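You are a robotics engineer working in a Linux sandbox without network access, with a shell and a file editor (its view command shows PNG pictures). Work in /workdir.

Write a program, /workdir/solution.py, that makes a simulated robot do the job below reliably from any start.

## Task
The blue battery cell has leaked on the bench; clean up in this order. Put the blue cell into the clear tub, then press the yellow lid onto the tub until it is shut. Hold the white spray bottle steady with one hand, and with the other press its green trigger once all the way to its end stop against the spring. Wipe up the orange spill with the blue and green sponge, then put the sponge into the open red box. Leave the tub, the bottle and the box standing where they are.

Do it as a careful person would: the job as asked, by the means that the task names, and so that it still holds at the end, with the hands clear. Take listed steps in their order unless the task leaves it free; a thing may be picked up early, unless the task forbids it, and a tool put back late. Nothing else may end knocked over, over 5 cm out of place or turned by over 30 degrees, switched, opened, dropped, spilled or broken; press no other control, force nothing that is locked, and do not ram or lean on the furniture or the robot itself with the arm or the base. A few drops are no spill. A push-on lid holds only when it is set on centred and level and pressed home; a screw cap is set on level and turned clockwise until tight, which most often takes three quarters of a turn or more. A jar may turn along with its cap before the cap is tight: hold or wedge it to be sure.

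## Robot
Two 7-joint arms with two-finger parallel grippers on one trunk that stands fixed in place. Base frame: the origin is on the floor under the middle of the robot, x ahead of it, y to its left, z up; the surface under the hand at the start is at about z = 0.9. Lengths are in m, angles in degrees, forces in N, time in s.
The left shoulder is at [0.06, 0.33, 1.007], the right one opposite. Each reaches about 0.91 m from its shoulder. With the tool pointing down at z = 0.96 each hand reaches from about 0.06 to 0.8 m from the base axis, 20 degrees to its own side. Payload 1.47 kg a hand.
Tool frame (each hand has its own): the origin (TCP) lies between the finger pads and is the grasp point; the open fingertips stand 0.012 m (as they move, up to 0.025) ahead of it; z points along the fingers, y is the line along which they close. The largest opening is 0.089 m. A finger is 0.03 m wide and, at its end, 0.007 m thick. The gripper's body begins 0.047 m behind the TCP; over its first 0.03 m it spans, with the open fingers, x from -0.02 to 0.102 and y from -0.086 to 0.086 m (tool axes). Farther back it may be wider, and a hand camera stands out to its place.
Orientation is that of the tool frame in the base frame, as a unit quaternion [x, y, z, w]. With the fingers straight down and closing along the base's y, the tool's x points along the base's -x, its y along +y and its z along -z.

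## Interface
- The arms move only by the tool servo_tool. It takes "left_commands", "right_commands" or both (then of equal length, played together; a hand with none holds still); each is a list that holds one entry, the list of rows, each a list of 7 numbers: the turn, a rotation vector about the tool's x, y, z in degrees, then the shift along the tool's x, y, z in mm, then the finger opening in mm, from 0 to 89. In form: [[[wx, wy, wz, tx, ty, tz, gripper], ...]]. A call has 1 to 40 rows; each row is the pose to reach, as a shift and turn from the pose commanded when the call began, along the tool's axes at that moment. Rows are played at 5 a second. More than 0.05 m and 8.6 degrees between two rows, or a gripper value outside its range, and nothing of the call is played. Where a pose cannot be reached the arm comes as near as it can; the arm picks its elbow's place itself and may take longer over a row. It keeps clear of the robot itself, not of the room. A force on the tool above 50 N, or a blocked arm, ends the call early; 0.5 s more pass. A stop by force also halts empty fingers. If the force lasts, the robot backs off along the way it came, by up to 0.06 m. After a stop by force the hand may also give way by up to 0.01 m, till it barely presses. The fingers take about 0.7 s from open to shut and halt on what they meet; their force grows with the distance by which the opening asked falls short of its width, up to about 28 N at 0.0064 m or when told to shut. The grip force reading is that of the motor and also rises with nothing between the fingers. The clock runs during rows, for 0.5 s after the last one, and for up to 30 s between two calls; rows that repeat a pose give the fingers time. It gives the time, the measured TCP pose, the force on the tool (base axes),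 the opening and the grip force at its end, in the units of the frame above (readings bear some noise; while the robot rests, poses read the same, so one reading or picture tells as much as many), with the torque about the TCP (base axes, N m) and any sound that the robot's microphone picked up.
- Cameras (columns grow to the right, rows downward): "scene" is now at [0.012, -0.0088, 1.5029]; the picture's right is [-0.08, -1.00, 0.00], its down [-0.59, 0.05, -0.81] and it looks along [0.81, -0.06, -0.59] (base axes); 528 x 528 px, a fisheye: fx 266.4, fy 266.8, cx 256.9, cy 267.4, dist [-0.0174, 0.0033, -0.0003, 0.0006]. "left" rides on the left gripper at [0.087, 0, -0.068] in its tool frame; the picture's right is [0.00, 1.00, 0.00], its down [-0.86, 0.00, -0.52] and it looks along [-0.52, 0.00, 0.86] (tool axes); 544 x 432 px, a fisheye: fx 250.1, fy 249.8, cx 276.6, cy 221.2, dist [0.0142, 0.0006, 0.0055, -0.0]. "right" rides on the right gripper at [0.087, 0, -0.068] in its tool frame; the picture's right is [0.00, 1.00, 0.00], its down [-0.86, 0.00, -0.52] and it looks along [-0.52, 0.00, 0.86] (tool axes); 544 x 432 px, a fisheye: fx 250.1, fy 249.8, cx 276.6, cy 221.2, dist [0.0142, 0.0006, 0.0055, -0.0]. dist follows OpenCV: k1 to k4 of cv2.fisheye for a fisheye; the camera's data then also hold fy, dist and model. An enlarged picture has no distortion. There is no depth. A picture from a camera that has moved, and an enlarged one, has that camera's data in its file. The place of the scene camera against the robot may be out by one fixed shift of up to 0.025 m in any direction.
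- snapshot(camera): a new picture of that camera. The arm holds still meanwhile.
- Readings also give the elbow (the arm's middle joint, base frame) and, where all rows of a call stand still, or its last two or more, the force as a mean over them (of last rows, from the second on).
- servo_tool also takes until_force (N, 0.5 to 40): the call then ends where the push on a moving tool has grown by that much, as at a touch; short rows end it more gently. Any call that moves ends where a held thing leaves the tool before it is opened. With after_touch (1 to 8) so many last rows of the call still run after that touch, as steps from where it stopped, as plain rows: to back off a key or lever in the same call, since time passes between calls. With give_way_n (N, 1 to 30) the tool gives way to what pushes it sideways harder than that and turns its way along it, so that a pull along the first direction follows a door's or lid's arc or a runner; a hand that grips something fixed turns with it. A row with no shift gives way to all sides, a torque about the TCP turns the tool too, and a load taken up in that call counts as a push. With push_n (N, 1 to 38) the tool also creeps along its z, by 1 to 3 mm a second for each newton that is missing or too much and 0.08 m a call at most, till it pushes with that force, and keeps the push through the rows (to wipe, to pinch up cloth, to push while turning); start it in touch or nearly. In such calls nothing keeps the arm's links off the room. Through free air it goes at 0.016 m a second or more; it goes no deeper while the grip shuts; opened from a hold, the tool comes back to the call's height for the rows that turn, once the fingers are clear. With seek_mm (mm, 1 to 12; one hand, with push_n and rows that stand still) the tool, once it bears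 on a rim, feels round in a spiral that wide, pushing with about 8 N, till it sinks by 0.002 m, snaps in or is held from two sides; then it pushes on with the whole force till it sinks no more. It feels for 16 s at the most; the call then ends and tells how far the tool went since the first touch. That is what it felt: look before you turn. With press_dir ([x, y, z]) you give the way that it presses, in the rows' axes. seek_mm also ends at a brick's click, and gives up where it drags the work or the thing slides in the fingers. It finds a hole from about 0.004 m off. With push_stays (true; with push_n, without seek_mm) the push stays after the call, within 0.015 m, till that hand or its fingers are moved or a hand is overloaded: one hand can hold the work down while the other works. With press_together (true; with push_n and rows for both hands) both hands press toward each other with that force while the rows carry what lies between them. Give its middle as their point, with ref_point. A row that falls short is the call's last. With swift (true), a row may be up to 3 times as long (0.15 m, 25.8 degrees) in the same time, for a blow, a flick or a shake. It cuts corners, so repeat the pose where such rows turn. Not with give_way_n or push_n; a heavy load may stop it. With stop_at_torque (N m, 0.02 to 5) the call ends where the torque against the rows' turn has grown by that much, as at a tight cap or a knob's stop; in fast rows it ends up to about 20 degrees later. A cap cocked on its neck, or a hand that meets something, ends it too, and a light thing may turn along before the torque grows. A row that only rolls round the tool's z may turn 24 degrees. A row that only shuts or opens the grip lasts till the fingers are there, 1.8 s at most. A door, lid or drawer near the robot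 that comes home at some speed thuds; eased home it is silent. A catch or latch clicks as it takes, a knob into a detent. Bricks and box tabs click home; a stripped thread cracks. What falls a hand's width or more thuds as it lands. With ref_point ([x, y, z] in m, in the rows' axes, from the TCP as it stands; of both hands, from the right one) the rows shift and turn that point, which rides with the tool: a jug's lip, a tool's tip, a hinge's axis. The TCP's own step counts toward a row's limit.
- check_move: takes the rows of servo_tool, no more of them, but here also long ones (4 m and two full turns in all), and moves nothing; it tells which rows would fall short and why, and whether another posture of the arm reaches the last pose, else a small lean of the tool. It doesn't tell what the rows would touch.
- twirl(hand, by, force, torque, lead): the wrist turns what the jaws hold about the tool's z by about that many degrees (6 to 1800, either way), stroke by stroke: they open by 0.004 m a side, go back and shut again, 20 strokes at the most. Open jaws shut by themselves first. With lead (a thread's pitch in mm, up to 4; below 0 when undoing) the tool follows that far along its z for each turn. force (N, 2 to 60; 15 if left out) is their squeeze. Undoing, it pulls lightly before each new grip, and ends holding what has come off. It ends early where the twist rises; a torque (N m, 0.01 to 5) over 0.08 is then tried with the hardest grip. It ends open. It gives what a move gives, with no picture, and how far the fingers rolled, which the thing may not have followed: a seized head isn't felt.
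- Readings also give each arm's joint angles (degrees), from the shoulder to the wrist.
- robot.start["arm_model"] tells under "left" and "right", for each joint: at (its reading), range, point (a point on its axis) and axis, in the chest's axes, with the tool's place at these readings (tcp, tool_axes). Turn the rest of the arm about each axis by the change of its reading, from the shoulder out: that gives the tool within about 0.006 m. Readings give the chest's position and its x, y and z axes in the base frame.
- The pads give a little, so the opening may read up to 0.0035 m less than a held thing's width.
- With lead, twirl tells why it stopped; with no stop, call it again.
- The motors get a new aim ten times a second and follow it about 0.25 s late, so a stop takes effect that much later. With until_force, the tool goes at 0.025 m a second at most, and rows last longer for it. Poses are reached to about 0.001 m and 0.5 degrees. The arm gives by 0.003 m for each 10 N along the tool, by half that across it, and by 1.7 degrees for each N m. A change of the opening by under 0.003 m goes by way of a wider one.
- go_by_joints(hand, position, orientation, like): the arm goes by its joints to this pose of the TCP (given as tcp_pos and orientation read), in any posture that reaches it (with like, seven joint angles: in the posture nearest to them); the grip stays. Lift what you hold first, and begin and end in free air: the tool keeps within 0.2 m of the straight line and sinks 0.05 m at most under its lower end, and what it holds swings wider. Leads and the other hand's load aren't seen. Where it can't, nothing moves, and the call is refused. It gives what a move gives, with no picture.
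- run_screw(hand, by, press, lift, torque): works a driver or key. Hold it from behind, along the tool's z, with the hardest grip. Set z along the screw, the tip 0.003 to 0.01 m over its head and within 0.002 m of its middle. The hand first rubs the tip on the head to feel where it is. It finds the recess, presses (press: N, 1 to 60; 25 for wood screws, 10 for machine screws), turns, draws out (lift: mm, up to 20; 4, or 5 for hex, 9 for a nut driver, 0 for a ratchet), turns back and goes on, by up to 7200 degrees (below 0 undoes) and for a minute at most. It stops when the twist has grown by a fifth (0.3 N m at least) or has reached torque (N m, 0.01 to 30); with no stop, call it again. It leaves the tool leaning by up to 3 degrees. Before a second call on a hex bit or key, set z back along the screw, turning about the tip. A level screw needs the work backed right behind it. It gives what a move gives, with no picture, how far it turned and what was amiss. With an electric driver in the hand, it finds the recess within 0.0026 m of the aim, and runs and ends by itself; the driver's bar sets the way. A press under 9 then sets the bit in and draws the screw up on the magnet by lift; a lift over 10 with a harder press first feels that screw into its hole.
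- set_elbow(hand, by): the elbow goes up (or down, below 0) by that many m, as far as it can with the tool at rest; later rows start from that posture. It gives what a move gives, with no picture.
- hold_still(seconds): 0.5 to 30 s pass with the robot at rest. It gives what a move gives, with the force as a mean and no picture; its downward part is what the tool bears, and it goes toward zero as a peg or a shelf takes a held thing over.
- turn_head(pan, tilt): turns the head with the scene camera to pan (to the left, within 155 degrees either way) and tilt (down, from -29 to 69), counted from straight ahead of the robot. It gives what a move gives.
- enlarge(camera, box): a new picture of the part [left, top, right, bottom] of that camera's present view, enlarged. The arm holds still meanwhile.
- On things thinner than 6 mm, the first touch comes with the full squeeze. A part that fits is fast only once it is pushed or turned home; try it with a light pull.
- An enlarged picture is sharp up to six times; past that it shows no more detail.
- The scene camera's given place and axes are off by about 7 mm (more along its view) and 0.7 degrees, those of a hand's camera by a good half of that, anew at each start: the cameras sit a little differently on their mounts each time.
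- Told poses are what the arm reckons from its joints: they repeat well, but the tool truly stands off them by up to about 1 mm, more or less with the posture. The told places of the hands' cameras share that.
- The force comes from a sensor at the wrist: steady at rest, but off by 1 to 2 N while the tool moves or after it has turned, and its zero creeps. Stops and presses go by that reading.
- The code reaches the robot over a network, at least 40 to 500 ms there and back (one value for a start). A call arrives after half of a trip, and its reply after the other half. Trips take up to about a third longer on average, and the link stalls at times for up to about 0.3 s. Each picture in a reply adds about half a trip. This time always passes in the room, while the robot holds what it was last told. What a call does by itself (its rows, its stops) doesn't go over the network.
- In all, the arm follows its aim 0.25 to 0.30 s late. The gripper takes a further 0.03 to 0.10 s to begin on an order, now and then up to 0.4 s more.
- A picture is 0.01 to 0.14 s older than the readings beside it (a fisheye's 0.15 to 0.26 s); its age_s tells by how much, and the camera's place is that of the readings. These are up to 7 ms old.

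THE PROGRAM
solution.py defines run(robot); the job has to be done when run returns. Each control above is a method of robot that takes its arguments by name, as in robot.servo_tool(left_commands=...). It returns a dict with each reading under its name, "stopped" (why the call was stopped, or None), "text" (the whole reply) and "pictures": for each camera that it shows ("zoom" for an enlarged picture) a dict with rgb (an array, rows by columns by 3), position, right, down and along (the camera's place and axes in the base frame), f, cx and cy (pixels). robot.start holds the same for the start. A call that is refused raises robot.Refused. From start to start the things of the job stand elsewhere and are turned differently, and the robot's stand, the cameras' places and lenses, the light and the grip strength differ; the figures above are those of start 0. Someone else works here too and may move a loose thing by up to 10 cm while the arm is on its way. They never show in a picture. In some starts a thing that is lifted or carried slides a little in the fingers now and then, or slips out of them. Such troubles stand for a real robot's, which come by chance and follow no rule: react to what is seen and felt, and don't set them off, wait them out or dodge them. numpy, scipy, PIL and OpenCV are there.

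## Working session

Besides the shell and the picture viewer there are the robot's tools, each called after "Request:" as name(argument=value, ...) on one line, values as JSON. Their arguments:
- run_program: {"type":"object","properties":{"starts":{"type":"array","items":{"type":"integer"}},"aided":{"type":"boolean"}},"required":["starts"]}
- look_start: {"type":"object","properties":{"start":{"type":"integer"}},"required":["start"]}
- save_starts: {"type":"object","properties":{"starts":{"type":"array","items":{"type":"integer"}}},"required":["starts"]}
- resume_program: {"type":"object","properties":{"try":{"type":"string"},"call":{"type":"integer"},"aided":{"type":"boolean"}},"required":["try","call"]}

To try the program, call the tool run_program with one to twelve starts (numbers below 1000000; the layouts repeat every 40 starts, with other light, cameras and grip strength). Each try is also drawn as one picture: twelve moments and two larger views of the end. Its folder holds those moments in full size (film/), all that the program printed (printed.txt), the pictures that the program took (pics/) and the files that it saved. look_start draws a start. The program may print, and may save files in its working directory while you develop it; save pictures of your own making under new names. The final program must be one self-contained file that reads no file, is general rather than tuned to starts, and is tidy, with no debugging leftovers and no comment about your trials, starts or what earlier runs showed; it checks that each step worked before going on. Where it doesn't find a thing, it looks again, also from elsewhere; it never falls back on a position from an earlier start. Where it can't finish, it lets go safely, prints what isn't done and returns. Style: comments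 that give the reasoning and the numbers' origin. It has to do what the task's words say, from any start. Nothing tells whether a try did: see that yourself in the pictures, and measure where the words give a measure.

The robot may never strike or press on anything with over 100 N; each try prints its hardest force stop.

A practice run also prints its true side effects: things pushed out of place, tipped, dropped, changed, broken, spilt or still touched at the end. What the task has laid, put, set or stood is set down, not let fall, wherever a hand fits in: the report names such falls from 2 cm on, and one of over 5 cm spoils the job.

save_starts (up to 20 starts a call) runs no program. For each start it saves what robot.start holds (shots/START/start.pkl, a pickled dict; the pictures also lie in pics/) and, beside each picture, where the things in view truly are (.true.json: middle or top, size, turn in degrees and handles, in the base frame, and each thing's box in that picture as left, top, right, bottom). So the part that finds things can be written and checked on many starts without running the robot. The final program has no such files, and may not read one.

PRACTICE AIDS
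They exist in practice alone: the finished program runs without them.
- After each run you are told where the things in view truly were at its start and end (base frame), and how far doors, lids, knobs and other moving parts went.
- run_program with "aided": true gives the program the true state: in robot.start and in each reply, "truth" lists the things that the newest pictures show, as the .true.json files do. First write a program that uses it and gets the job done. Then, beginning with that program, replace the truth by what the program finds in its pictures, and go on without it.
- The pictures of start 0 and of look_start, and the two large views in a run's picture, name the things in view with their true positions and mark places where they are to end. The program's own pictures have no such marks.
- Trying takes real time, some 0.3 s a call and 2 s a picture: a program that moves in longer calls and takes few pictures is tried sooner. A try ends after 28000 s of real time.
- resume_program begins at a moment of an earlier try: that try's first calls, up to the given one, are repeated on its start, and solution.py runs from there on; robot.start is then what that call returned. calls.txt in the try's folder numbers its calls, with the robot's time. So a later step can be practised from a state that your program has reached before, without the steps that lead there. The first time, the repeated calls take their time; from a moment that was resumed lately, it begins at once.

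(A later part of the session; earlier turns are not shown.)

```bash
cd /workdir; cat src/p20_world.py src/p40_things.py
```

```text
# ---------------------------------------------------------------- room for the arms

def hand_spheres(opening):
    """Spheres (x, y, z, radius) that cover the hand, in tool axes, the finger plates first. The
    body and the camera get 5 mm to spare; the fingers and the block on the body's back get none,
    since they have to come close to things."""
    tip, y = tip_ahead(opening), opening / 2
    knuckle = np.arcsin((y - 0.009) / 0.055) + 0.49      # its corner swings 28 degrees outside the link
    plates = [(0.0115, y + 0.0035, tip - 0.0035, 0.0035), (0.0105, y + 0.0045, tip - 0.018, 0.005),
              (0.0105, y + 0.0045, tip - 0.033, 0.005)]
    links = [(0.010, y + 0.010, tip - 0.048, 0.008), (0.006, y + 0.019, tip - 0.064, 0.011)]
    sides = [(0, y + 0.009, tip - 0.036, 0.007), (0, 0.035 + 0.044 * np.sin(knuckle), 0.044 * np.cos(knuckle) - 0.091, 0.014),
             (0, 0.046, -0.074, 0.018), (0, 0.030, -0.070, 0.027), (0, 0.021, -0.103, 0.038),
             (-0.044, 0.007, -0.091, 0.018), (-0.044, 0.007, -0.107, 0.018)]
    middle = [(0, 0, -0.070, 0.027), (0, 0, -0.140, 0.049), (0, 0, -0.185, 0.052),
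              (0.092, 0, -0.079, 0.026), (0.062, 0, -0.106, 0.016)]
    return np.array([(a * x, b * y, z, r) for x, y, z, r in plates + links for a in (1, -1) for b in (1, -1)]
                    + [(x, b * y, z, r) for x, y, z, r in sides for b in (1, -1)] + middle)


# Spheres round the upper arm, the forearm and the wrist, fitted to their outlines plus 1 cm.
LINK_SPHERES = [np.array([(0, 0, 0, 0.115), (0, 0, 0.10, 0.11), (0, 0, 0.20, 0.07)]),
                np.array([(0, 0, 0, 0.095), (-0.04, 0, 0.06, 0.095), (-0.0775, 0, 0.13, 0.07),
                          (-0.0775, 0, 0.20, 0.06), (-0.0775, 0, 0.27, 0.07)]),
                np.array([(0, 0, 0, 0.072), (-0.076, 0, -0.003, 0.068)])]
# Close to the shoulder room may be scarce, so the upper arm's root has tighter ones as well.
ROOT_SPHERES = np.array([(0, side * y, z, 0.058) for y, z in ((0.055, 0), (0.05, 0.06), (0.025, 0.12)) for side in (1, -1)])
NO_LOAD = np.zeros((0, 4))


def placed(spheres, p, R):
    """Spheres given in a frame, as (..., n, 4) in the base frame."""
    centres = p[..., None, :] + spheres[:, :3] @ np.swapaxes(R, -1, -2)
    return np.concatenate([centres, np.broadcast_to(spheres[:, 3:], centres.shape[:-1] + (1,))], -1)


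def gap(a, b):
    """Least distance between two sets of spheres."""
    p, q = a[..., :3], b[..., :3]
    square = (p * p).sum(-1)[..., :, None] + (q * q).sum(-1)[..., None, :] - 2 * p @ np.swapaxes(q, -1, -2)
    return (np.sqrt(np.abs(square)) - a[..., :, None, 3] - b[..., None, :, 3]).min((-1, -2))


class Solid:
    """A block with rounded upright edges (so also a cylinder); with a wall it is a tube."""

    def __init__(self, centre, axes, half, corner=0.0, wall=0.0):
        self.centre, self.axes, self.half = np.asarray(centre, float), axes, np.asarray(half, float)
        self.corner, self.wall = corner, wall

    def distance(self, P):
        q = np.abs((P - self.centre) @ self.axes) - self.half
        x, y, z = q[..., 0] + self.corner, q[..., 1] + self.corner, q[..., 2]
        side = np.hypot(np.maximum(x, 0), np.maximum(y, 0)) + np.minimum(np.maximum(x, y), 0) - self.corner
        if self.wall:
            side = np.abs(side + self.wall / 2) - self.wall / 2
        return np.hypot(np.maximum(side, 0), np.maximum(z, 0)) + np.minimum(np.maximum(side, z), 0)

    def moved(self, p, R=np.eye(3)):
        return Solid(p + R @ self.centre, R @ self.axes, self.half, self.corner, self.wall)

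    def outline(self):
        """Points round the lower and the upper face."""
        way = heading(np.arange(7.5, 360, 15) if self.corner else np.arange(45, 360, 90))
        rim = np.sign(way) * (self.half - self.corner) + self.corner * way
        return self.centre + np.vstack([rim - self.half[2] * UP, rim + self.half[2] * UP]) @ self.axes.T


def block(x, y, z, corner=0.0, wall=0.0):
    """A solid from its extents; a single number stands for that much to either side."""
    low, high = np.array([(-e, e) if np.isscalar(e) else e for e in (x, y, z)]).T
    return Solid((low + high) / 2, np.eye(3), (high - low) / 2, corner, wall)


def drum(radius, z, wall=0.0):
    return block(radius, radius, z, radius, wall)


class Planner:
    """Finds postures and ways that keep clear of the named obstacles and of the robot itself."""

    def __init__(self, rig):
        self.rig = rig
        self.obstacles = {}
        self.random = np.random.default_rng(0)
        # The head and its pole, the unseen room behind, the plate that carries the arms, and their feet.
        self.trunk = [drum(0.07, (1.43, 1.6)), drum(0.045, (0, 1.6)), block((-2, -0.32), 2, (0, 3)), block(0.16, 0.45, (0, 0.76))]
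        self.trunk += [drum(0.07, (-1, 0.05)).moved(arm.shoulder) for arm in rig.arms.values()]

    def room(self, spheres, skip=(), more=()):
        """Least distance from the spheres to the obstacles."""
        solids = [s for name, group in self.obstacles.items() if name not in skip for s in group]
        sets = spheres.reshape(-1, *spheres.shape[-2:])
        middle = sets[..., :3].mean(1)
        size = (np.linalg.norm(sets[..., :3] - middle[:, None], axis=-1) + sets[..., 3]).max(1)
        room = np.ones(len(sets))
        for solid in solids + list(more):
            d = solid.distance(middle) - size      # beyond 5 cm this bound will do
            near = d < np.minimum(room, 0.05)
            d[near] = (solid.distance(sets[near, :, :3]) - sets[near, :, 3]).min(1)
            room = np.minimum(room, d)
        return room.reshape(spheres.shape[:-2])

    def body(self, hand, q, opening, load=NO_LOAD):
        """Spheres of the three links and of the hand with its load."""
        frames = self.rig.arms[hand].frames(q)
        return ([placed(s, *f) for s, f in zip(LINK_SPHERES, frames)]
                + [placed(np.vstack([hand_spheres(opening), load]), *frames[3])])

    def standing(self, hand):
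        """Spheres of an arm as it stands now."""
        return np.concatenate(self.body(hand, self.rig.joints(hand), self.rig.opening[hand]))

    def apart(self, hand, a, b):
        """How far any part of an arm stands in one posture from its place in another."""
        spheres = np.concatenate(self.body(hand, np.array([a, b]), 0.0), -2)
        return np.linalg.norm(spheres[0] - spheres[1], axis=-1).max()

    def hand_room(self, p, R, opening, load=NO_LOAD, skip=(), other=None):
        """Room round a hand. skip names what its fingers and its load may touch or, if it holds
        the word "carried", what goes along with the hand and so does not count at all."""
        own = hand_spheres(opening)
        near, rest = placed(np.vstack([own[:12], load]), p, R), placed(own[12:], p, R)
        d = np.minimum(self.room(near, skip, self.trunk), self.room(rest, skip if "carried" in skip else (), self.trunk))
        return d if other is None else np.minimum(d, gap(np.concatenate([near, rest], -2), other))

    def arm_room(self, hand, q, other):
        upper, fore, wrist, fist = self.body(hand, q, 0.089)
        fist = fist[..., -13:, :]
        links = np.concatenate([fore, wrist], -2)
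        d = np.minimum(self.room(upper[..., 2:, :], (), self.trunk[:2]), self.room(links, (), self.trunk))
        arm = self.rig.arms[hand]      # its root moves little, so half the room will do there
        d = np.minimum(d, 2 * self.room(placed(ROOT_SPHERES, arm.shoulder, turn(2, q[..., 0] * arm.sign[0]) @ turn(1, q[..., 1] * arm.sign[1]))))
        if other is not None:
            d = np.minimum(d, gap(np.concatenate([upper, links], -2), other))
        # The spheres are generous, so the arm may come 15 mm into its own.
        folded = np.minimum(gap(np.concatenate([wrist, fist], -2), upper), gap(fist, fore[..., :4, :]))
        return np.minimum(d, folded + 0.015)

    def postures(self, hand, p, R):
        """All postures, 12 degrees of joint 7 apart, for each of the poses: pose index, angles."""
        q7, bend, flip = grid(np.arange(-162, 163, 12), (-1, 1), (-1, 1))
        arm = self.rig.arms[hand]
        q = arm.solve(p[:, None], R[:, None], q7, bend, flip)
        index, branch = np.nonzero(arm.slack(q) > 6)
        return index, q[index, branch]

    def strain(self, hand, q, room):
        """How awkward a posture is: little room, a joint near its end, a straight or low elbow, a
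        wrist that is straight or bent the unusual way."""
        arm = self.rig.arms[hand]
        return (np.maximum(0, 1 - room / 0.04) ** 2 + np.maximum(0, 1 - arm.slack(q) / 30) ** 2
                + np.maximum(0, 1 - (q[..., 3] - 23) / 25) ** 2 + np.clip(1 - q[..., 5] / 35, 0, 1.2)
                + 6 * np.maximum(0, 1.18 - arm.frames(q)[1][0][..., 2]))

    def reach(self, hand, poses, opening, cost=0.0, load=NO_LOAD, skip=(), other="standing", keep=4, tries=250):
        """Picks among candidates, each a short run of straight moves. poses lists the run's
        (places, axes), the hardest to reach first. Gives (cost, candidate, postures along the
        run) for the best few."""
        arm = self.rig.arms[hand]
        other = self.standing(OTHER[hand]) if isinstance(other, str) else other
        count = max(max(np.size(p) // 3, np.size(R) // 9) for p, R in poses)
        poses = [(np.broadcast_to(p, (count, 3)), np.broadcast_to(R, (count, 3, 3))) for p, R in poses]
        cost = np.broadcast_to(cost, count).astype(float)
        alive, room = np.nonzero(np.isfinite(cost))[0], np.ones(count)
        between = [(p + s * (q - p), R) for (p, R), (q, _) in zip(poses, poses[1:])
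                   for s in np.linspace(0, 1, min(int(np.linalg.norm(q - p, axis=1).max() / 0.025), 5) + 2)[1:-1]]
        for p, R in poses + between:
            alive = alive[arm.spare_reach(p[alive], R[alive]) > -0.005]
            room[alive] = np.minimum(room[alive], self.hand_room(p[alive], R[alive], opening, load, skip, other))
            alive = alive[room[alive] > 0]
        cost += np.maximum(0, 1 - room / 0.02) ** 2
        alive = alive[np.argsort(cost[alive], kind="stable")]
        found = []
        for chunk in np.split(alive, range(tries, len(alive), tries)):
            if len(chunk) and (len(found) < keep or cost[chunk[0]] < found[0][0] - 0.6):
                found += self._runs(hand, [(p[chunk], R[chunk]) for p, R in poses], cost[chunk], chunk, other, keep)
                found.sort(key=lambda f: f[0])
        return found[:keep]

    def _runs(self, hand, poses, cost, names, other, keep):
        arm = self.rig.arms[hand]
        index, q = self.postures(hand, *poses[0])
        if not len(q):
            return []
        room = self.arm_room(hand, q, other)
        travel = np.linalg.norm(q - self.rig.joints(hand), axis=-1) / 500
        rank = np.where(room > 0, cost[index] + travel + self.strain(hand, q, room), np.inf)
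        best = np.argsort(rank)[:400 + 4 * keep]
        best = best[np.isfinite(rank[best])]
        index, q, travel = index[best], q[best], travel[best]
        worst, run = self.strain(hand, q, room[best]), [q]
        for (p0, R0), (p1, R1) in zip(poses, poses[1:]):
            if not len(q):
                return []
            steps = int(np.linalg.norm(p1 - p0, axis=-1).max() / 0.06) + 1
            swing = Rotation.from_matrix(np.swapaxes(R0[index], -1, -2) @ R1[index]).as_rotvec()
            for s in np.arange(1, steps + 1) / steps:
                before = q
                q, miss = arm.follow(q, (p0 + s * (p1 - p0))[index], R0[index] @ Rotation.from_rotvec(s * swing).as_matrix())
                room = self.arm_room(hand, q, other)
                fine = (miss < 5e-4) & (room > 0) & (arm.slack(q) > 4) & (np.abs(q - before).max(-1) < 45)
                worst = np.where(fine, np.maximum(worst, self.strain(hand, q, room)), np.inf)
            run.append(q)
        total, found = cost[index] + travel + worst, {}
        for i in np.argsort(total):
            if np.isfinite(total[i]) and len(found) < keep:      # one posture of each kind per candidate
                kind = (index[i], *(q[i, [0, 4, 5]] // (120, 180, 180)))
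                found.setdefault(kind, (total[i], names[index[i]], [q[i] for q in run]))
        return list(found.values())

    def way(self, hand, goal, load, bench, hubs):
        """Postures between which the joints can go straight to the goal; None if there is no way.
        A load stays over the bench if it can, since what falls to the floor is out of reach."""
        arm, opening = self.rig.arms[hand], self.rig.opening[hand]
        other, ends = self.standing(OTHER[hand]), np.array([self.rig.joints(hand), goal])
        tips, axes = arm.pose(ends)

        def room(q):
            p, R = arm.pose(q)
            d = np.minimum(self.hand_room(p, R, opening, load, (), other), self.arm_room(hand, q, other))
            return np.minimum(d, bench.inside(p + R @ load[:, :3].mean(0)) / 3) if len(load) and bench and margin > 0.01 else d

        def free(q):      # near the ends there need be no more room than the ends have
            p = arm.pose(q)[0]
            wanted = (end_room + 0.1 * np.linalg.norm(p[..., None, :] - tips, axis=-1)).min(-1) - 0.003
            return (room(q) > np.minimum(wanted, margin)) & (arm.slack(q) > min(5, *arm.slack(ends) - 1)) & (p[..., 0] > -0.05)

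        margin = 0.02
        end_room = room(ends)
        if shortest(ends, free):
            return [goal]
        # Raised and drawn-back copies of both ends are the likeliest stops; the rest is random.
        shifts = [0.06 * UP, 0.14 * UP, 0.25 * UP, -0.07 * axes[:, :, 2], 0.1 * (UP - axes[:, :, 2])]
        eased = np.vstack([arm.follow(ends, tips + shift, axes)[0] for shift in shifts] + hubs)

        def scatter(count, spread):
            pairs, share = eased[self.random.integers(len(eased), size=(2, count))], self.random.random((count, 1))
            q = np.vstack([eased, share * pairs[0] + (1 - share) * pairs[1] + self.random.normal(0, spread, (count, 7))])
            return q[(arm.slack(q) > 5) & (arm.frames(q)[1][0][:, 2] > 1.1)]      # with the elbow well up

        for spread, margin in ((15, 0.02), (35, 0.015)):
            stops = scatter(400, spread)
            found = shortest(np.vstack([ends, stops[room(stops) > margin][:130]]), free)
            if found:
                return found
        margin = 0.008
        return shortest(np.vstack([ends, *thread(ends, free, lambda: scatter(80, 50), self.random)]), free)


def joint_distance(a, b):
    """Between all postures of a and of b; the joints near the hand count for less."""
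    return cdist(*(q * [1, 1, 1, 1, 0.6, 0.6, 0.4] for q in (a, b)))


def shortest(nodes, free):
    """The shortest chain of postures from the first node to the second; a leg is checked only when it is wanted."""
    length, checked = joint_distance(nodes, nodes) + 25, set()
    for _ in range(350 if len(nodes) > 40 else len(nodes) ** 2):
        total, before = dijkstra(length, indices=0, return_predecessors=True)
        if not np.isfinite(total[1]):
            break
        chain = [1]
        while chain[0] != 0:
            chain.insert(0, before[chain[0]])
        for a, b in zip(chain, chain[1:]):
            if (a, b) not in checked and not free(np.linspace(nodes[a], nodes[b], int(np.abs(nodes[a] - nodes[b]).max() / 2.5) + 3)).all():
                length[a, b] = length[b, a] = 0      # no edge
                break
            checked.add((a, b))
        else:
            return list(nodes[chain[1:]])
    return None


def thread(ends, free, aims, random):
    """For tight places: two trees grow from the ends, toward the aims, toward each other and at random,
    in legs of up to 30 degrees. Gives the postures on the way along which they meet, if they do."""
    trees, parents = [ends[:1], ends[1:]], [[-1], [-1]]
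    for turn_ in range(120):
        own, far = turn_ % 2, 1 - turn_ % 2
        near = trees[own][random.integers(len(trees[own]), size=30)] + random.normal(0, 15, (30, 7))
        goals = np.vstack([aims(), near, trees[far][joint_distance(trees[far], trees[own]).min(1).argsort()[:10]]])
        stems = joint_distance(goals, trees[own]).argmin(1)
        legs = goals - trees[own][stems]
        share = np.minimum(1, 30 / (np.abs(legs).max(1, keepdims=True) + 1e-9))
        line = trees[own][stems] + np.linspace(0, 1, 13)[1:, None, None] * share * legs
        length = free(line).cumprod(0).sum(0)
        grown = np.nonzero(length > 1)[0]
        trees[own] = np.vstack([trees[own], line[length[grown] - 1, grown]])
        parents[own] += list(stems[grown])
        distance = joint_distance(*trees)
        if distance.min() < 1e-6:
            chain = []
            for tree, parent, i in zip(trees, parents, np.unravel_index(distance.argmin(), distance.shape)):
                while i > 0:
                    chain.append(tree[i])
                    i = parent[i]
            return chain[1:]
    return []

# ---------------------------------------------------------------- the things

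BENCH = 0.9                 # height of the bench top, as given with the task
LID_RADIUS, LID_HEIGHT = 0.053, 0.0095
TUB_RADIUS, TUB_HEIGHT = 0.049, 0.082
SHUT_HEIGHT = 0.086         # the lid's top when it is home
SPONGE_HALF = np.array([0.048, 0.033, 0.016])
FLOOR = 0.003               # thickness of the tub's and the box's floor
BOX_HINGE = np.array([0.0, 0.053, 0.062]), turn(0, 75)      # its lid stands open by 105 degrees

# Coloured parts of each thing in its own axes, measured on the things. The cell and the sponge,
# which may come to lie another way up, count from their middle, the others from their foot.
# The bottle counts from under its neck, with x toward the trigger.
PARTS = {
    "cell": [("blue", drum(0.009, 0.032))] + [("metal", drum(0.009, (z - 0.0003, z + 0.0003))) for z in (-0.0323, 0.0323)],
    "tub": [("clear", drum(TUB_RADIUS, (0, TUB_HEIGHT), wall=0.003))],
    "lid": [("yellow", drum(LID_RADIUS, (0, LID_HEIGHT)))],
    "sponge": [("blue", block(0.047, 0.032, (-0.016, 0.007), 0.008)), ("green", block(0.047, 0.032, (0.007, 0.016), 0.008))],
    "box": [("red", block(0.075, 0.050, (0, 0.060), wall=0.003)),
            ("red", block(0.077, (0, 0.104), (-0.004, 0)).moved(*BOX_HINGE)),
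            ("metal", block(0.040, (0.050, 0.100), (-0.030, -0.004)).moved(*BOX_HINGE))],
    "bottle": [("label", block(0.051, 0.029, (0, 0.115), 0.024)), ("white", block(0.041, 0.026, (0.115, 0.145), 0.022)),
               ("white", block(0.027, 0.020, (0.145, 0.170), 0.019)), ("white", drum(0.014, (0.170, 0.208))),
               ("green", drum(0.016, (0.208, 0.228))), ("green", drum(0.0105, (0.228, 0.240))),
               ("white", block((-0.041, 0.046), 0.012, (0.240, 0.271))), ("white", block((-0.041, -0.02), 0.012, (0.228, 0.240))),
               ("green", block((0.046, 0.060), 0.008, (0.251, 0.268))), ("green", block((0.037, 0.046), 0.007, (0.197, 0.245)))],
}


def balls(xs, ys, zs, radius):
    return np.column_stack([*grid(xs, ys, zs), np.full(len(xs) * len(ys) * len(zs), radius)])


def ring(radius, z=0.0, count=72):
    return radius * heading(np.arange(count) * 360 / count) + z * UP


# Spheres that fill the things. A squeezed sponge spreads at its ends, so its corners get 2 mm more.
FILLING = {
    "bottle": np.vstack([balls([-0.022, 0.022], [0], [0.03, 0.07, 0.11], 0.03), balls([0], [0], [0.145], 0.03),
                         balls([0], [0], [0.185, 0.215], 0.016), balls([-0.026, 0, 0.026, 0.045], [0], [0.255], 0.016)]),
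    "cell": balls([0], [0], np.linspace(-0.024, 0.024, 4), 0.0095),
    "lid": np.column_stack([np.vstack([ring(0.048, 0.005, 24), ring(0.025, 0.005, 8)]), np.full(32, 0.005)]),
    "sponge": np.vstack([balls([-0.032, 0, 0.032], [-0.017, 0.017], [0], 0.016),
                         balls([-0.043, 0.043], [-0.028, 0, 0.028], [-0.011, 0.011], 0.005)]),
}


class Thing:
    """A thing of the job at a place, with its axes."""

    def __init__(self, name, p, R):
        self.name, self.p, self.R = name, np.asarray(p, float), R
        self.views = []      # the close looks that it was placed by

    def parts(self):
        return [(colour, solid.moved(self.p, self.R)) for colour, solid in PARTS[self.name]]

    def solids(self):
        return [solid for _, solid in self.parts()]

    def filling(self, spare=0.0):
        return placed(FILLING[self.name], self.p, self.R) + (0, 0, 0, spare)

    def middle(self):
        return self.p + {"bottle": 0.22, "tub": TUB_HEIGHT, "box": 0.06}.get(self.name, 0.0) * UP

    def turned(self, yaw):
        """The thing's axes after turns about the vertical."""
        return turn(2, yaw) @ self.R
```

```bash
cd /workdir; cat dev/log.py; echo ----; cat runs/019_start11/printed.txt | tail -20; tail -5 runs/019_start11/calls.txt; tail -8 runs/019_start11/log.txt | cut -c1-200; ls -la runs/019_start11
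```

```text
import pickle,time,traceback,sys
np.set_printoptions(precision=4,suppress=True,linewidth=200)
LOG=open('log.txt','w'); SHOTS=[]; TRUTH={}; STATE={'n':0,'step':'start'}
def log(*a): print(*a,file=LOG,flush=True)
def upd(r):
    T=r.get('truth') or []
    for t in T:
        if t['name']=='tub lid' and 'tray' not in STATE: o,R=dev_frame(t); STATE['tray']=(o+R@[0.835,0.36,0])[:2]
    for t in T:
        if t['name']=='battery cell' and 0.9045<t['foot_top_z'][0]<0.912 and np.linalg.norm(np.array(t['centre'][:2])-STATE.get('tray',np.array(t['centre'][:2])))<0.13: continue
        o=TRUTH.get(t['name'])
        if o and (np.linalg.norm(np.array(o['centre'])-t['centre'])>0.0015 or o.get('now')!=t.get('now')): log('      moved',t['name'],o['centre'],'->',t['centre'],'tilt',t.get('tilt'),'yaw',t.get('yaw'),t.get('now',''))
        TRUTH[t['name']]=t
_call=Rig.call
def call(s,name,**a):
    try: r=_call(s,name,**a)
    except Refusal as e: log('   REFUSED',str(e)[:250]); raise
    STATE['n']+=1
    h=a.get('hand') or ('left' if 'left_commands' in a else 'right' if 'right_commands' in a else None)
    if h and h+'_tcp_pos' in r:
        extra=[l for l in r['text'].split('\n') if not l.startswith(('t:','left_','right_','chest','head','left joints','right joints','stopped in'))]
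        dq=np.abs(np.array(r[h+'_joint angles'])-a['like']).max().round() if 'like' in a else ''
        log(STATE['n'],name[:5],h[0],r['t'],r[h+'_tcp_pos'],'F',r[h+'_force'],'w',r[h+'_grip_width'],r[h+'_finger_force'],dq,(r['stopped'] or '')[:120],*extra)
    elif name!='hold_still': log(STATE['n'],name,a,len(SHOTS))
    upd(r); return r
Rig.call=call
_view=Job.view
def view(job,cam):
    v=_view(job,cam); v.index=len(SHOTS)
    SHOTS.append(dict(n=STATE['n'],cam=cam,step=STATE['step'],by=[f.name for f in traceback.extract_stack()[-6:-1]],truth=dict(TRUTH),mount=job.mount[cam],
        things={k:(t.p,t.R) for k,t in job.things.items()},
        state={k:v for k,v in job.rig.state.items() if k not in('pictures','truth','text')},held={h:(v.name,v.p,v.R) for h,v in job.held.items() if v}))
    pickle.dump(SHOTS,open('shots.pkl','wb')); return v
Job.view=view
_note=Job.note
def note(job,t):
    T=TRUTH.get(NAMES[t.name]); e=''
    if T: T=true_thing(t.name,T); e=f"err {np.round(1000*(t.p-T.p))} {wrap(azimuth(t.R[:,0])-azimuth(T.R[:,0]),180 if t.name=='sponge' else 360):.0f}"
    log('   note',t.name,t.p,f'{azimuth(t.R[:,0]):.0f} up {t.R[2].round(1)}',e); _note(job,t)
Job.note=note
_persist=persist
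def persist(job,what,step):
    STATE['step']=step.__name__; STATE['job']=job; log('==',step.__name__,f'cpu {time.process_time():.0f}')
    if step.__name__=='survey': upd(job.rig.robot.start)
    return _persist(job,what,step)
_print=print
def print(*a,**k):
    if 'file' not in k and 'While' in str(a[0]): log(' < '.join(f'{f.name}:{f.lineno}' for f in traceback.extract_tb(sys.exc_info()[2])[::-1]),'\nTROUBLE',*a)
    _print(*a,**k)
_find=Job.find
def find(job,name,views,middle,radius,*a):
    ok=_find(job,name,views,middle,radius,*a); log('   find',name,[getattr(v,'index',None) for v in views],radius,ok,f'q {match(job.things[name],job.unmixed(name,views)):.2f}' if name!='tub' and name in job.things else f"q {STATE.get('qt',0):.2f}"); return ok
Job.find=find
_spot=Job.spot
def spot(job,name,view):
    ok=_spot(job,name,view)
    if name!='tub': log('   spot',name,view.index,ok,f'q {match(job.things[name],job.unmixed(name,[view])):.2f}')
    return ok
Job.spot=spot
_ft=find_tub
def find_tub(*a):
    r=_ft(*a); STATE['qt']=r[1]; return r
----
42 71.2 s hold_still
43 71.7 s snapshot
44 73.5 s servo_tool
45 74.9 s hold_still
46 75.3 s snapshot
46 snapshot {'camera': 'right'} 11
   note box [ 0.9086 -0.0207  0.9   ] -88 up [0. 0. 1.] err [3. 1. 0.] 0
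   find box [0, 6, 3, 9] 1.0 True q 0.92
   note lid [0.4703 0.2501 0.9   ] 0 up [0. 0. 1.] err [0. 0. 0.] 0
   find lid [0, 6, 3, 9] 1.0 True q 0.93
   note sponge [0.6317 0.0757 0.916 ] 154 up [0. 0. 1.] err [2. 1. 0.] 1
   find sponge [0, 6, 3, 9] 1.0 True q 0.82
   note sponge [0.6317 0.0757 0.916 ] 154 up [0. 0. 1.] err [2. 1. 0.] 1
total 1340
drwxr-xr-x   4 agent agent    4096 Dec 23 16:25 .
drwxr-xr-x 102 agent agent    4096 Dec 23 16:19 ..
-rw-r--r--   1 agent agent     937 Jan  1  1970 calls.txt
drwxr-xr-x   2 agent agent    4096 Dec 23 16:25 film
-rw-r--r--   1 agent agent 1175567 Jan  1  1970 film.png
-rw-r--r--   1 agent agent    2830 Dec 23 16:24 log.txt
drwxr-xr-x   2 agent agent    4096 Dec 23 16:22 pics
-rw-r--r--   1 agent agent       0 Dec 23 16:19 printed.txt
-rw-r--r--   1 agent agent   33381 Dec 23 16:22 shots.pkl
-rw-r--r--   1 agent agent  129016 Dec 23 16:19 solution.py
```

```bash
cd /workdir; cat src/p62_survey.py src/p90_main.py src/p54_tub.py
```

```text
# ---------------------------------------------------------------- looking over the bench

def scan(job, hand, cameras, R, cost):
    """Takes a hand's camera to the best of these places and gives three pictures from there,
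    7 cm apart in a triangle, so that an edge of any direction shows its distance."""
    places, corners = cameras - R @ CAMERA, ring(0.04, 0, 3)
    found = job.plan.reach(hand, [(places + corner, R) for corner in corners], job.rig.opening[hand], cost, job.load(hand))
    i = job.go(hand, found, "to a lookout")
    views = [job.view(hand)]
    for corner in corners[1::-1]:
        job.rig.move(hand, (places[i] + corner, R[i]))
        views.append(job.view(hand))
    return views


def near_lookout(job, hand, drift):
    """Fingers down, half a metre over the near edge: this shows the near half of the bench."""
    x, y, az = grid((0.28, 0.22, 0.16), (0.3, 0.36), (0, -15, 15))
    cameras = np.column_stack([x, y * (1 if hand == "left" else -1), 0 * x + BENCH + 0.5]) + drift
    return scan(job, hand, cameras, tool(az), np.abs(az) / 30 + 5 * (y - x))


def far_lookout(job, hand, middle):
    """Camera on top and as far out as the arm goes, to one side of the middle: the far half."""
    ahead, aside, tilt, az = grid(np.arange(-0.3, 0.11, 0.05), (0.28, 0.2, 0.1), (30, 40, 50), (0, -20, 20))
    way = azimuth(middle)
    cameras = at_height(middle, BENCH + 0.48) + ahead[:, None] * heading(way) + aside[:, None] * heading(way + (90 if hand == "left" else -90))
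    return scan(job, hand, cameras, tool(way + az, tilt, 180), tilt / 40 + np.abs(az) / 40 - 8 * (ahead + aside))


def look_round(job):
    """Each hand's pictures from its near and its far lookout. Every further round looks from
    places 8 cm off in a new direction, so what was hidden may show."""
    drift = 0.08 * heading(140 * job.rounds) * (job.rounds > 0)
    job.rounds += 1
    views = {hand: near_lookout(job, hand, drift) for hand in sorted(HANDS, key=lambda h: -abs(job.rig.pose(h)[0][1]))}
    if job.bench is None:
        find_things(job, ("box", "lid", "sponge"), [own[0] for own in views.values()])
    middle = np.mean([thing.p for thing in job.things.values()] or [(0.55, 0, BENCH)], 0) + drift
    for hand in sorted(HANDS, key=lambda h: np.linalg.norm(middle - job.rig.arms[h].shoulder)):
        views[hand] += far_lookout(job, hand, middle)
    return views


def find_things(job, names, views):
    """Notes those of the named things that show anywhere in the views. The things of one job lie
    together, so a place 0.8 m from the others counts half; that rules out look-alikes in the room."""
    for name in names:
        middle = np.mean([thing.p for thing in job.things.values()] or [(0.55, 0, BENCH)], 0)
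        job.find(name, views, middle, 1.0, lambda places: 1 / (1 + ((places - middle) ** 2).sum(-1) / 0.8 ** 2))


def map_fixtures(job, own):
    """Notes what else stands in the way, from each hand's views. Gives the gaps in the bench's plane."""
    triples = [views[k:k + 3] for views in own.values() for k in (0, 3)]
    points, gaps = map(np.vstack, zip(*[edge_points(triple[k:] + triple[:k]) for triple in triples for k in range(3)]))
    for arm in job.rig.arms.values():      # what was seen over an arm's foot is the arm
        points = points[np.linalg.norm((points - arm.shoulder)[:, :2], axis=1) > 0.085]
    job.plan.obstacles["fixtures"] = [Fixtures(points, job.things.values())]
    return gaps


def survey(job):
    """Finds the bench, the things, the spill, and everything else that stands in the way."""
    for hand in HANDS:
        job.rig.fingers(hand, OPEN)
    own = look_round(job)
    for hand, views in own.items():
        error = mount_error(views)
        job.mount[hand] = job.mount[hand] + error
        for view in views:
            view.p = view.p + view.tool[1] @ error
    views = [view for views in own.values() for view in views[::3]]
    job.things, job.bench, job.plan.obstacles = Things(), None, {"bench": job.plan.obstacles["bench"]}
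    find_things(job, ("box", "lid", "sponge"), views)
    job.bench = find_bench(views, np.array([job.things[name].p for name in ("box", "lid", *job.things)]), map_fixtures(job, own))
    job.plan.obstacles["bench"] = job.bench.solids()
    find_things(job, ("sponge", "bottle", "cell", "tub"), views)
    places, wet = find_spill(views, job.bench.p, 0.8, 0.004)
    patches, _ = ndimage.label(wet & (job.bench.inside(places) > 0))
    sizes = np.bincount(patches[patches > 0], minlength=1)
    missing = [name for name in PARTS if name not in job.things] + ["spill"] * int(sizes.max() < 20)
    if missing:
        raise Trouble("not found: " + ", ".join(missing))
    job.spill = places[patches == sizes.argmax()]

# ---------------------------------------------------------------- the whole job

STEPS = [("look over the bench", survey), ("put the cell into the tub", tub_the_cell), ("shut the tub", shut_the_tub),
         ("spray once", spray), ("wipe up the spill", wipe), ("put the sponge into the box", box_the_sponge)]


def take_stock(job):
    """After a mishap: notes what has slipped from the hands, and takes them clear."""
    job.rig.call("hold_still", seconds=1.0)
    for hand in HANDS:
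        held, (p, R) = job.held[hand], job.rig.pose(hand)
        if held and not job.holds(hand):
            job.rig.fingers(hand, job.rig.width(hand) + 0.01)
            job.held[hand] = None
            z, axes, _ = resting(held.name)[0]
            job.things[held.name] = Thing(held.name, at_height(p + R @ held.p, BENCH + z), axes)
            job.lost.add(held.name)
        job.back_off(hand)


def look_again(job):
    """Looks all round for what is lost, and else closely where it was last. What has fallen may
    have rolled anywhere; the things that stand cannot be far. With nothing lost, it may be a
    mistake in the map that bars the way, so that is made anew."""
    for hand in HANDS:
        job.park(hand)
    own = look_round(job)
    if not job.lost:
        map_fixtures(job, own)
    for name in sorted(job.lost):
        last = job.things[name].p
        if not job.find(name, [view for views in own.values() for view in views[::3]], last, 1.0 if name in ("cell", "lid", "sponge") else 0.3,
                        lambda places: 1 / (1 + ((places - last) ** 2).sum(-1) / 0.6 ** 2)):
            job.inspect(name)


def persist(job, what, step):
    """Tries a step up to ten times; every step takes up the work from where things stand."""
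    for attempt in range(10):
        try:
            if attempt:
                take_stock(job)
            if step not in (survey, stand_clear) and (job.lost or attempt % 3 == 2):
                look_again(job)
            return step(job) or True
        except Trouble as trouble:
            print(f"While trying to {what}: {trouble}")
    return False


def stand_clear(job):
    """Sets down whatever is still in a hand, and parks both."""
    take_stock(job)
    for hand in HANDS:
        if job.held[hand]:
            set_down(job, hand)
    for hand in HANDS:
        job.park(hand)


def run(robot):
    job = Job(robot)
    todo = list(STEPS)
    while todo and persist(job, *todo[0]):
        todo.pop(0)
    persist(job, "take the hands clear", stand_clear)
    print("Not done: " + "; ".join(what for what, _ in todo) if todo else "All done.")

# ---------------------------------------------------------------- finding the tub

# The tub has no colour of its own, but three level circles show: radius, height, and weight.
# They are its rim, its label's upper edge and its foot.
TUB_CIRCLES = [(0.048, TUB_HEIGHT, 1.0), (0.047, 0.070, 0.3), (0.0428, 0.003, 1.0)]


def find_tub(views, middle, half, step, prior):
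    """The place within a square where edges run best along the tub's circles, and the share of
    the circles that they cover. Doubled angles make an edge count whichever side is brighter."""
    places = sheet(at_height(middle, BENCH), half + 0.055, step)
    offsets = sheet(np.zeros(3), 0.055, step)
    twice = 2 * np.radians(azimuth(offsets))
    score, shown = 0.0, 0.0
    for radius, z, weight in TUB_CIRCLES:
        band = np.exp(-0.5 * ((np.linalg.norm(offsets, axis=-1) - radius) / (0.0005 + 0.7 * step)) ** 2)
        cosine = sine = seen = 0.0
        for view in views:
            grey, edge, free, tint = view.sample(places + z * UP, "grey", "edge", "free", "tint")
            slopes = np.gradient(blur(grey, max(0.8, 0.001 / step)))
            angle, edge = 2 * np.arctan2(slopes[1], slopes[0]), edge * free * (blur(tint, 0.002 / step) < 0.15)
            cosine, sine, seen = cosine + edge * np.cos(angle), sine + edge * np.sin(angle), seen + free
        band *= weight / band.sum()
        score += cv2.filter2D(cosine, -1, band * np.cos(twice)) + cv2.filter2D(sine, -1, band * np.sin(twice))
        shown += cv2.filter2D(seen, -1, band)
    score /= np.maximum(shown, 0.6 * len(views) * sum(weight for *_, weight in TUB_CIRCLES))
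    best = np.unravel_index((score * prior(places) * (np.abs(places - middle)[..., :2].max(-1) <= half)).argmax(), score.shape)
    return Thing("tub", places[best], np.eye(3)), float(score[best])
```

```bash
cd /workdir; cat src/p56_room.py; cat dev/sv.py; export OMP_NUM_THREADS=1 OPENBLAS_NUM_THREADS=1; /usr/bin/time -v python dev/sv.py 019_start11 2>&1 | grep -v '^\s*\(Page\|Swaps\|File\|Socket\|Signals\|Vol\|Invol\|Average\|Major\|Minor\|Exit\|Percent\|System\)' | tail -20
```

```text
# ---------------------------------------------------------------- the bench, its fixtures and the spill

def edge_points(views):
    """Places of the edges that three pictures from nearby viewpoints show. Each pixel of the first
    is tried at all distances from 0.2 to 2 m, a pixel of parallax apart, against the other two.
    Also gives the places where lines of sight pass through the bench's plane to something lower."""
    for view in views:
        view.layers["detail"] = np.tanh(8 * (blur(view.layers["grey"], 0.7) - blur(view.layers["grey"], 3)))
    own = views[0].layers
    rows, columns = own["grey"].shape
    rays = views[0].rays(np.dstack(np.meshgrid(np.arange(0, columns, 2), np.arange(0, rows, 2))))
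    step, misses = 0.06, []
    for nearness in np.arange(0.5, 5, step):
        seen, free = np.swapaxes([view.sample(views[0].p + rays / nearness, "detail", "free") for view in views[1:]], 0, 1)
        miss = sum(blur(np.abs(other - own["detail"][::2, ::2]), 1.5) * shown for other, shown in zip(seen, free > 0.5))
        # One witness counts for less than two, and what both have hidden might match, too.
        misses.append(np.choose((free > 0.5).sum(0), [0.55, np.minimum(2 * miss + 0.1, 0.55), miss]))
    misses = np.array(misses)
    best = misses[1:-1].argmin(0) + 1
    before, least, after = (np.take_along_axis(misses, best[None] + k, 0)[0] for k in (-1, 0, 1))
    rival = np.where(np.abs(np.arange(len(misses))[:, None, None] - best) > 2, misses, 9).min(0)
    sure = (least < 0.6 * rival) & (own["free"][::2, ::2] > 0.5)
    # A match counts where its neighbours agree, and only on the edge itself, not in its halo.
    agree = sum(np.roll(sure, k, (0, 1)) & (np.abs(np.roll(best, k, (0, 1)) - best) < 2) for k in zip(*np.mgrid[-2:3, -2:3].reshape(2, -1)))
    slope = np.hypot(*np.gradient(blur(own["grey"], 1)))
    sure &= (agree > 12) & (slope > np.maximum(0.015, 0.6 * cv2.dilate(slope, np.ones((7, 7)))))[::2, ::2]
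    nearness = 0.5 + step * (best + (before - after) / (2 * np.maximum(before, after) - 2 * least + 1e-6))
    # The distance is unsure by 15 mm at 1 m, growing with its square. Taking the far end of that
    # sinks marks on the bench into it.
    distance = 1 / nearness[sure, None]
    points = views[0].p + rays[sure] * (distance + 0.015 * distance ** 2)
    down = rays[sure][points[:, 2] < BENCH - 0.12]
    return points[distance[:, 0] < 0.9], views[0].p + down * (BENCH - views[0].p[2]) / down[:, 2:]


class Fixtures:
    """Whatever else stands about, as columns under the points seen on it, in a grid of 1 cm."""
    LOW, CELLS = np.array([-0.3, -1.3, BENCH - 0.04]), np.array([160, 260, 64])

    def __init__(self, points, things):
        self.points = points[points[:, 2] > BENCH + 0.012]
        for thing in things:      # what was seen in a thing of the job, or within 2 cm of it, is that thing
            for solid in thing.solids():
                self.points = self.points[Solid(solid.centre, solid.axes, solid.half, solid.corner).distance(self.points) > 0.02]
        count = np.histogramdd(100 * (self.points - self.LOW), [np.arange(n + 1) for n in self.CELLS])[0]
        filled = (count > 0) & (27 * ndimage.uniform_filter(count, 3) > 9.5)      # lone points are mismatches
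        filled = np.maximum.accumulate(filled[..., ::-1], -1)[..., ::-1]
        self.field = ndimage.distance_transform_edt(~filled, 0.01) if filled.any() else np.ones(self.CELLS)

    def distance(self, P):
        cells = 100 * (P.reshape(-1, 3) - self.LOW) - 0.5
        return ndimage.map_coordinates(self.field, cells.T, order=1, mode="nearest").reshape(P.shape[:-1])


def edge_contrast(views, lines, out, apart):
    """How much brighter it is just inside each line of points than outside. A camera beyond the
    line also sees the bench's side, whose lower edge misleads, so it counts for little."""
    steps = shown = 0.0
    for view in views:
        (inner, free), (outer, also) = (view.sample(lines + side * apart * out, "grey", "free") for side in (-1, 1))
        weight = free * also * np.where(((view.p - lines) * out).sum(-1) < 0, 1.0, 0.25)
        steps += (weight * np.clip(np.log((inner + 0.1) / (outer + 0.1)), -0.1, 0.3)).sum(-1)
        shown += weight.sum(-1)
    return steps / np.maximum(shown, 0.25 * len(views) * lines.shape[-2])


def find_bench(views, points, gaps):
    """The rectangle round the points, and short of the gaps, whose sides stand out best against the darker floor."""
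    def side(az):
        out, along = heading(az), heading(az + 90)
        depths = (points @ out).max() + np.arange(0.01, 0.8, 0.005)
        span = np.linspace((points @ along).min() - 0.1, (points @ along).max() + 0.1, 60)
        contrast = edge_contrast(views, depths[:, None, None] * out + span[:, None] * along + BENCH * UP, out, 0.005)
        contrast -= 0.001 * np.searchsorted(np.sort(gaps[(gaps @ along > span[0]) & (gaps @ along < span[-1]) & (gaps @ out > depths[0])] @ out), depths)
        best = (contrast + 0.1 * depths).argmax()      # a row of dark things on the bench looks like an edge, too
        return contrast[best], depths[best]

    yaw = max(np.arange(0, 90, 0.5), key=lambda yaw: sum(side(yaw + az)[0] ** 2 for az in (0, 90, 180, 270)))
    high, low = np.reshape([side(yaw + az)[1] for az in (0, 90, 180, 270)], (2, 2))
    return Bench(turn(2, yaw)[:2, :2] @ (high - low) / 2, yaw, (high + low) / 2)


def refine_edge(bench, view, p):
    """Shifts the bench so that its edge nearest to p lies where this close view shows it, if it does."""
    out, shifts = bench.outward(p), np.arange(-0.025, 0.025, 0.001)
    line = at_height(p, BENCH) + bench.inside(p) * out + np.linspace(-0.14, 0.14, 57)[:, None] * np.cross(UP, out)
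    contrast = edge_contrast([view], line + shifts[:, None, None] * out, out, 0.002)
    if contrast.max() > 0.1:
        bench.p = bench.p + np.median(shifts[contrast > 0.9 * contrast.max()]) * out


def find_spill(views, middle, half, step):
    """The points of a square on the bench that are orange in most of the views that show them.
    Gaps of 12 mm are filled, since a glare may lie on the liquid."""
    places = sheet(at_height(middle, BENCH), half, step)
    orange, free = np.swapaxes([view.sample(places, "orange", "free") for view in views], 0, 1)
    wet = (orange * free).sum(0) > 0.45 * np.maximum(free.sum(0), 0.5 * len(views))
    return places, ndimage.binary_fill_holes(wet | ndimage.binary_closing(wet, iterations=round(0.006 / step)))
# replay of the survey on logged pictures: python3 sv.py run...
from v import *
import traceback,v as VV
def err(t,T): return f"{np.round(1000*(t.p-T.p)[:2]).astype(int)}"+(f"{wrap(azimuth(t.R[:,0])-azimuth(T.R[:,0]),180 if t.name=='sponge' else 360):+.0f}" if t.name in('box','bottle','sponge') else '')
class Bot:
    def __init__(s,st): s.start=st
Rig.fingers=lambda *a:0
Q={}
_s=search
def search(name,views,prior):
    r=_s(name,views,prior); Q[name]=r[1]; return r
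_t=find_tub
def find_tub(*a):
    r=_t(*a); Q['tub']=r[1]; return r
VV.search=search; VV.find_tub=find_tub
def replay(r,first=0):
    S=shots(r)[first:first+12]; V=[mk(s) for s in S]
    VV.look_round=lambda job:{h:[v for v,s in zip(V,S) if s['cam']==h] for h in HANDS}
    job=Job(Bot(start(int(r.split('start')[1])%40))); note=''
    try: survey(job)
    except Trouble as e: note=str(e)
    return job,S,V,note
if __name__=='__main__':
  for r in sys.argv[1:]:
    t0=time.time(); job,S,V,note=replay(r); T=S[-1]['truth']
    print(r,*[f"{k} {err(t,true_thing(k,T[NAMES[k]])) if NAMES[k] in T else ''} q{Q[k]:.2f} |" for k,t in job.things.items()],note,{k:round(float(q),2) for k,q in Q.items() if k not in job.things} or '',f'{time.time()-t0:.0f}s',flush=True)
bash: line 273: /usr/bin/time: No such file or directory
```

```bash
cd /workdir; grep -n 'note\|find\|TROUBLE\|==' runs/019_start15/log.txt | cut -c1-150 | head -40
```

```text
1:== survey cpu 1
20:   find box [0, 3] 1.0 False q 0.00
21:   note lid [0.4639 0.1986 0.9   ] 0 up [0. 0. 1.] err [-6. -1.  0.] 0
22:   find lid [0, 3] 1.0 True q 0.60
23:   note sponge [0.6012 0.0566 0.916 ] 53 up [0. 0. 1.] err [-7. -1.  0.] 0
24:   find sponge [0, 3] 1.0 True q 0.77
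40:   note box [ 0.7872 -0.0506  0.9   ] 3 up [0. 0. 1.] err [ 5.  1. -0.] 1
41:   find box [0, 6, 3, 9] 1.0 True q 0.88
42:   note lid [0.4712 0.1998 0.9   ] 0 up [0. 0. 1.] err [ 1. -0.  0.] 0
43:   find lid [0, 6, 3, 9] 1.0 True q 0.74
44:   note sponge [0.6092 0.0579 0.916 ] 53 up [0. 0. 1.] err [ 1. -0.  0.] 0
45:   find sponge [0, 6, 3, 9] 1.0 True q 0.78
46:   note sponge [0.6092 0.0579 0.916 ] 53 up [0. 0. 1.] err [ 1. -0.  0.] 0
47:   find sponge [0, 6, 3, 9] 1.0 True q 0.78
48:   note bottle [ 0.5825 -0.3797  0.9   ] 81 up [0. 0. 1.] err [-3.  1. -0.] 2
49:   find bottle [0, 6, 3, 9] 1.0 True q 0.64
50:   note cell [ 0.4878 -0.0223  0.9325] 0 up [0. 0. 1.] err [-0. -4.  0.] 0
51:   find cell [0, 6, 3, 9] 1.0 True q 0.45
52:   note tub [ 0.7406 -0.237   0.9   ] 0 up [0. 0. 1.] err [  60. -438.    0.] 0
53:   find tub [0, 6, 3, 9] 1.0 True q 0.25
54:== tub_the_cell cpu 44
61:   find tub [12] 0.02 False q 0.19
65:   find tub [13] 0.02 False q 0.18
66:   find tub [12, 13] 0.125 False q 0.23
71:   find tub [14] 0.02 False q 0.11
72:   find tub [13, 14] 0.125 False q 0.21
82:   find tub [15] 0.02 False q 0.21
83:   find tub [14, 15] 0.125 False q 0.17
85:TROUBLE While trying to put the cell into the tub: the tub is not where it was
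125:   find tub [16, 22, 19, 25] 0.3 False q 0.22
131:   find tub [28] 0.02 False q 0.19
135:   find tub [29] 0.02 False q 0.18
136:   find tub [28, 29] 0.125 False q 0.21
141:   find tub [30] 0.02 False q 0.11
142:   find tub [29, 30] 0.125 False q 0.19
151:   find tub [31] 0.02 False q 0.20
152:   find tub [30, 31] 0.125 False q 0.16
154:TROUBLE While trying to put the cell into the tub: the tub is not where it was
197:   find tub [32, 38, 35, 41] 0.3 False q 0.18
202:   find tub [44] 0.02 False q 0.20
```

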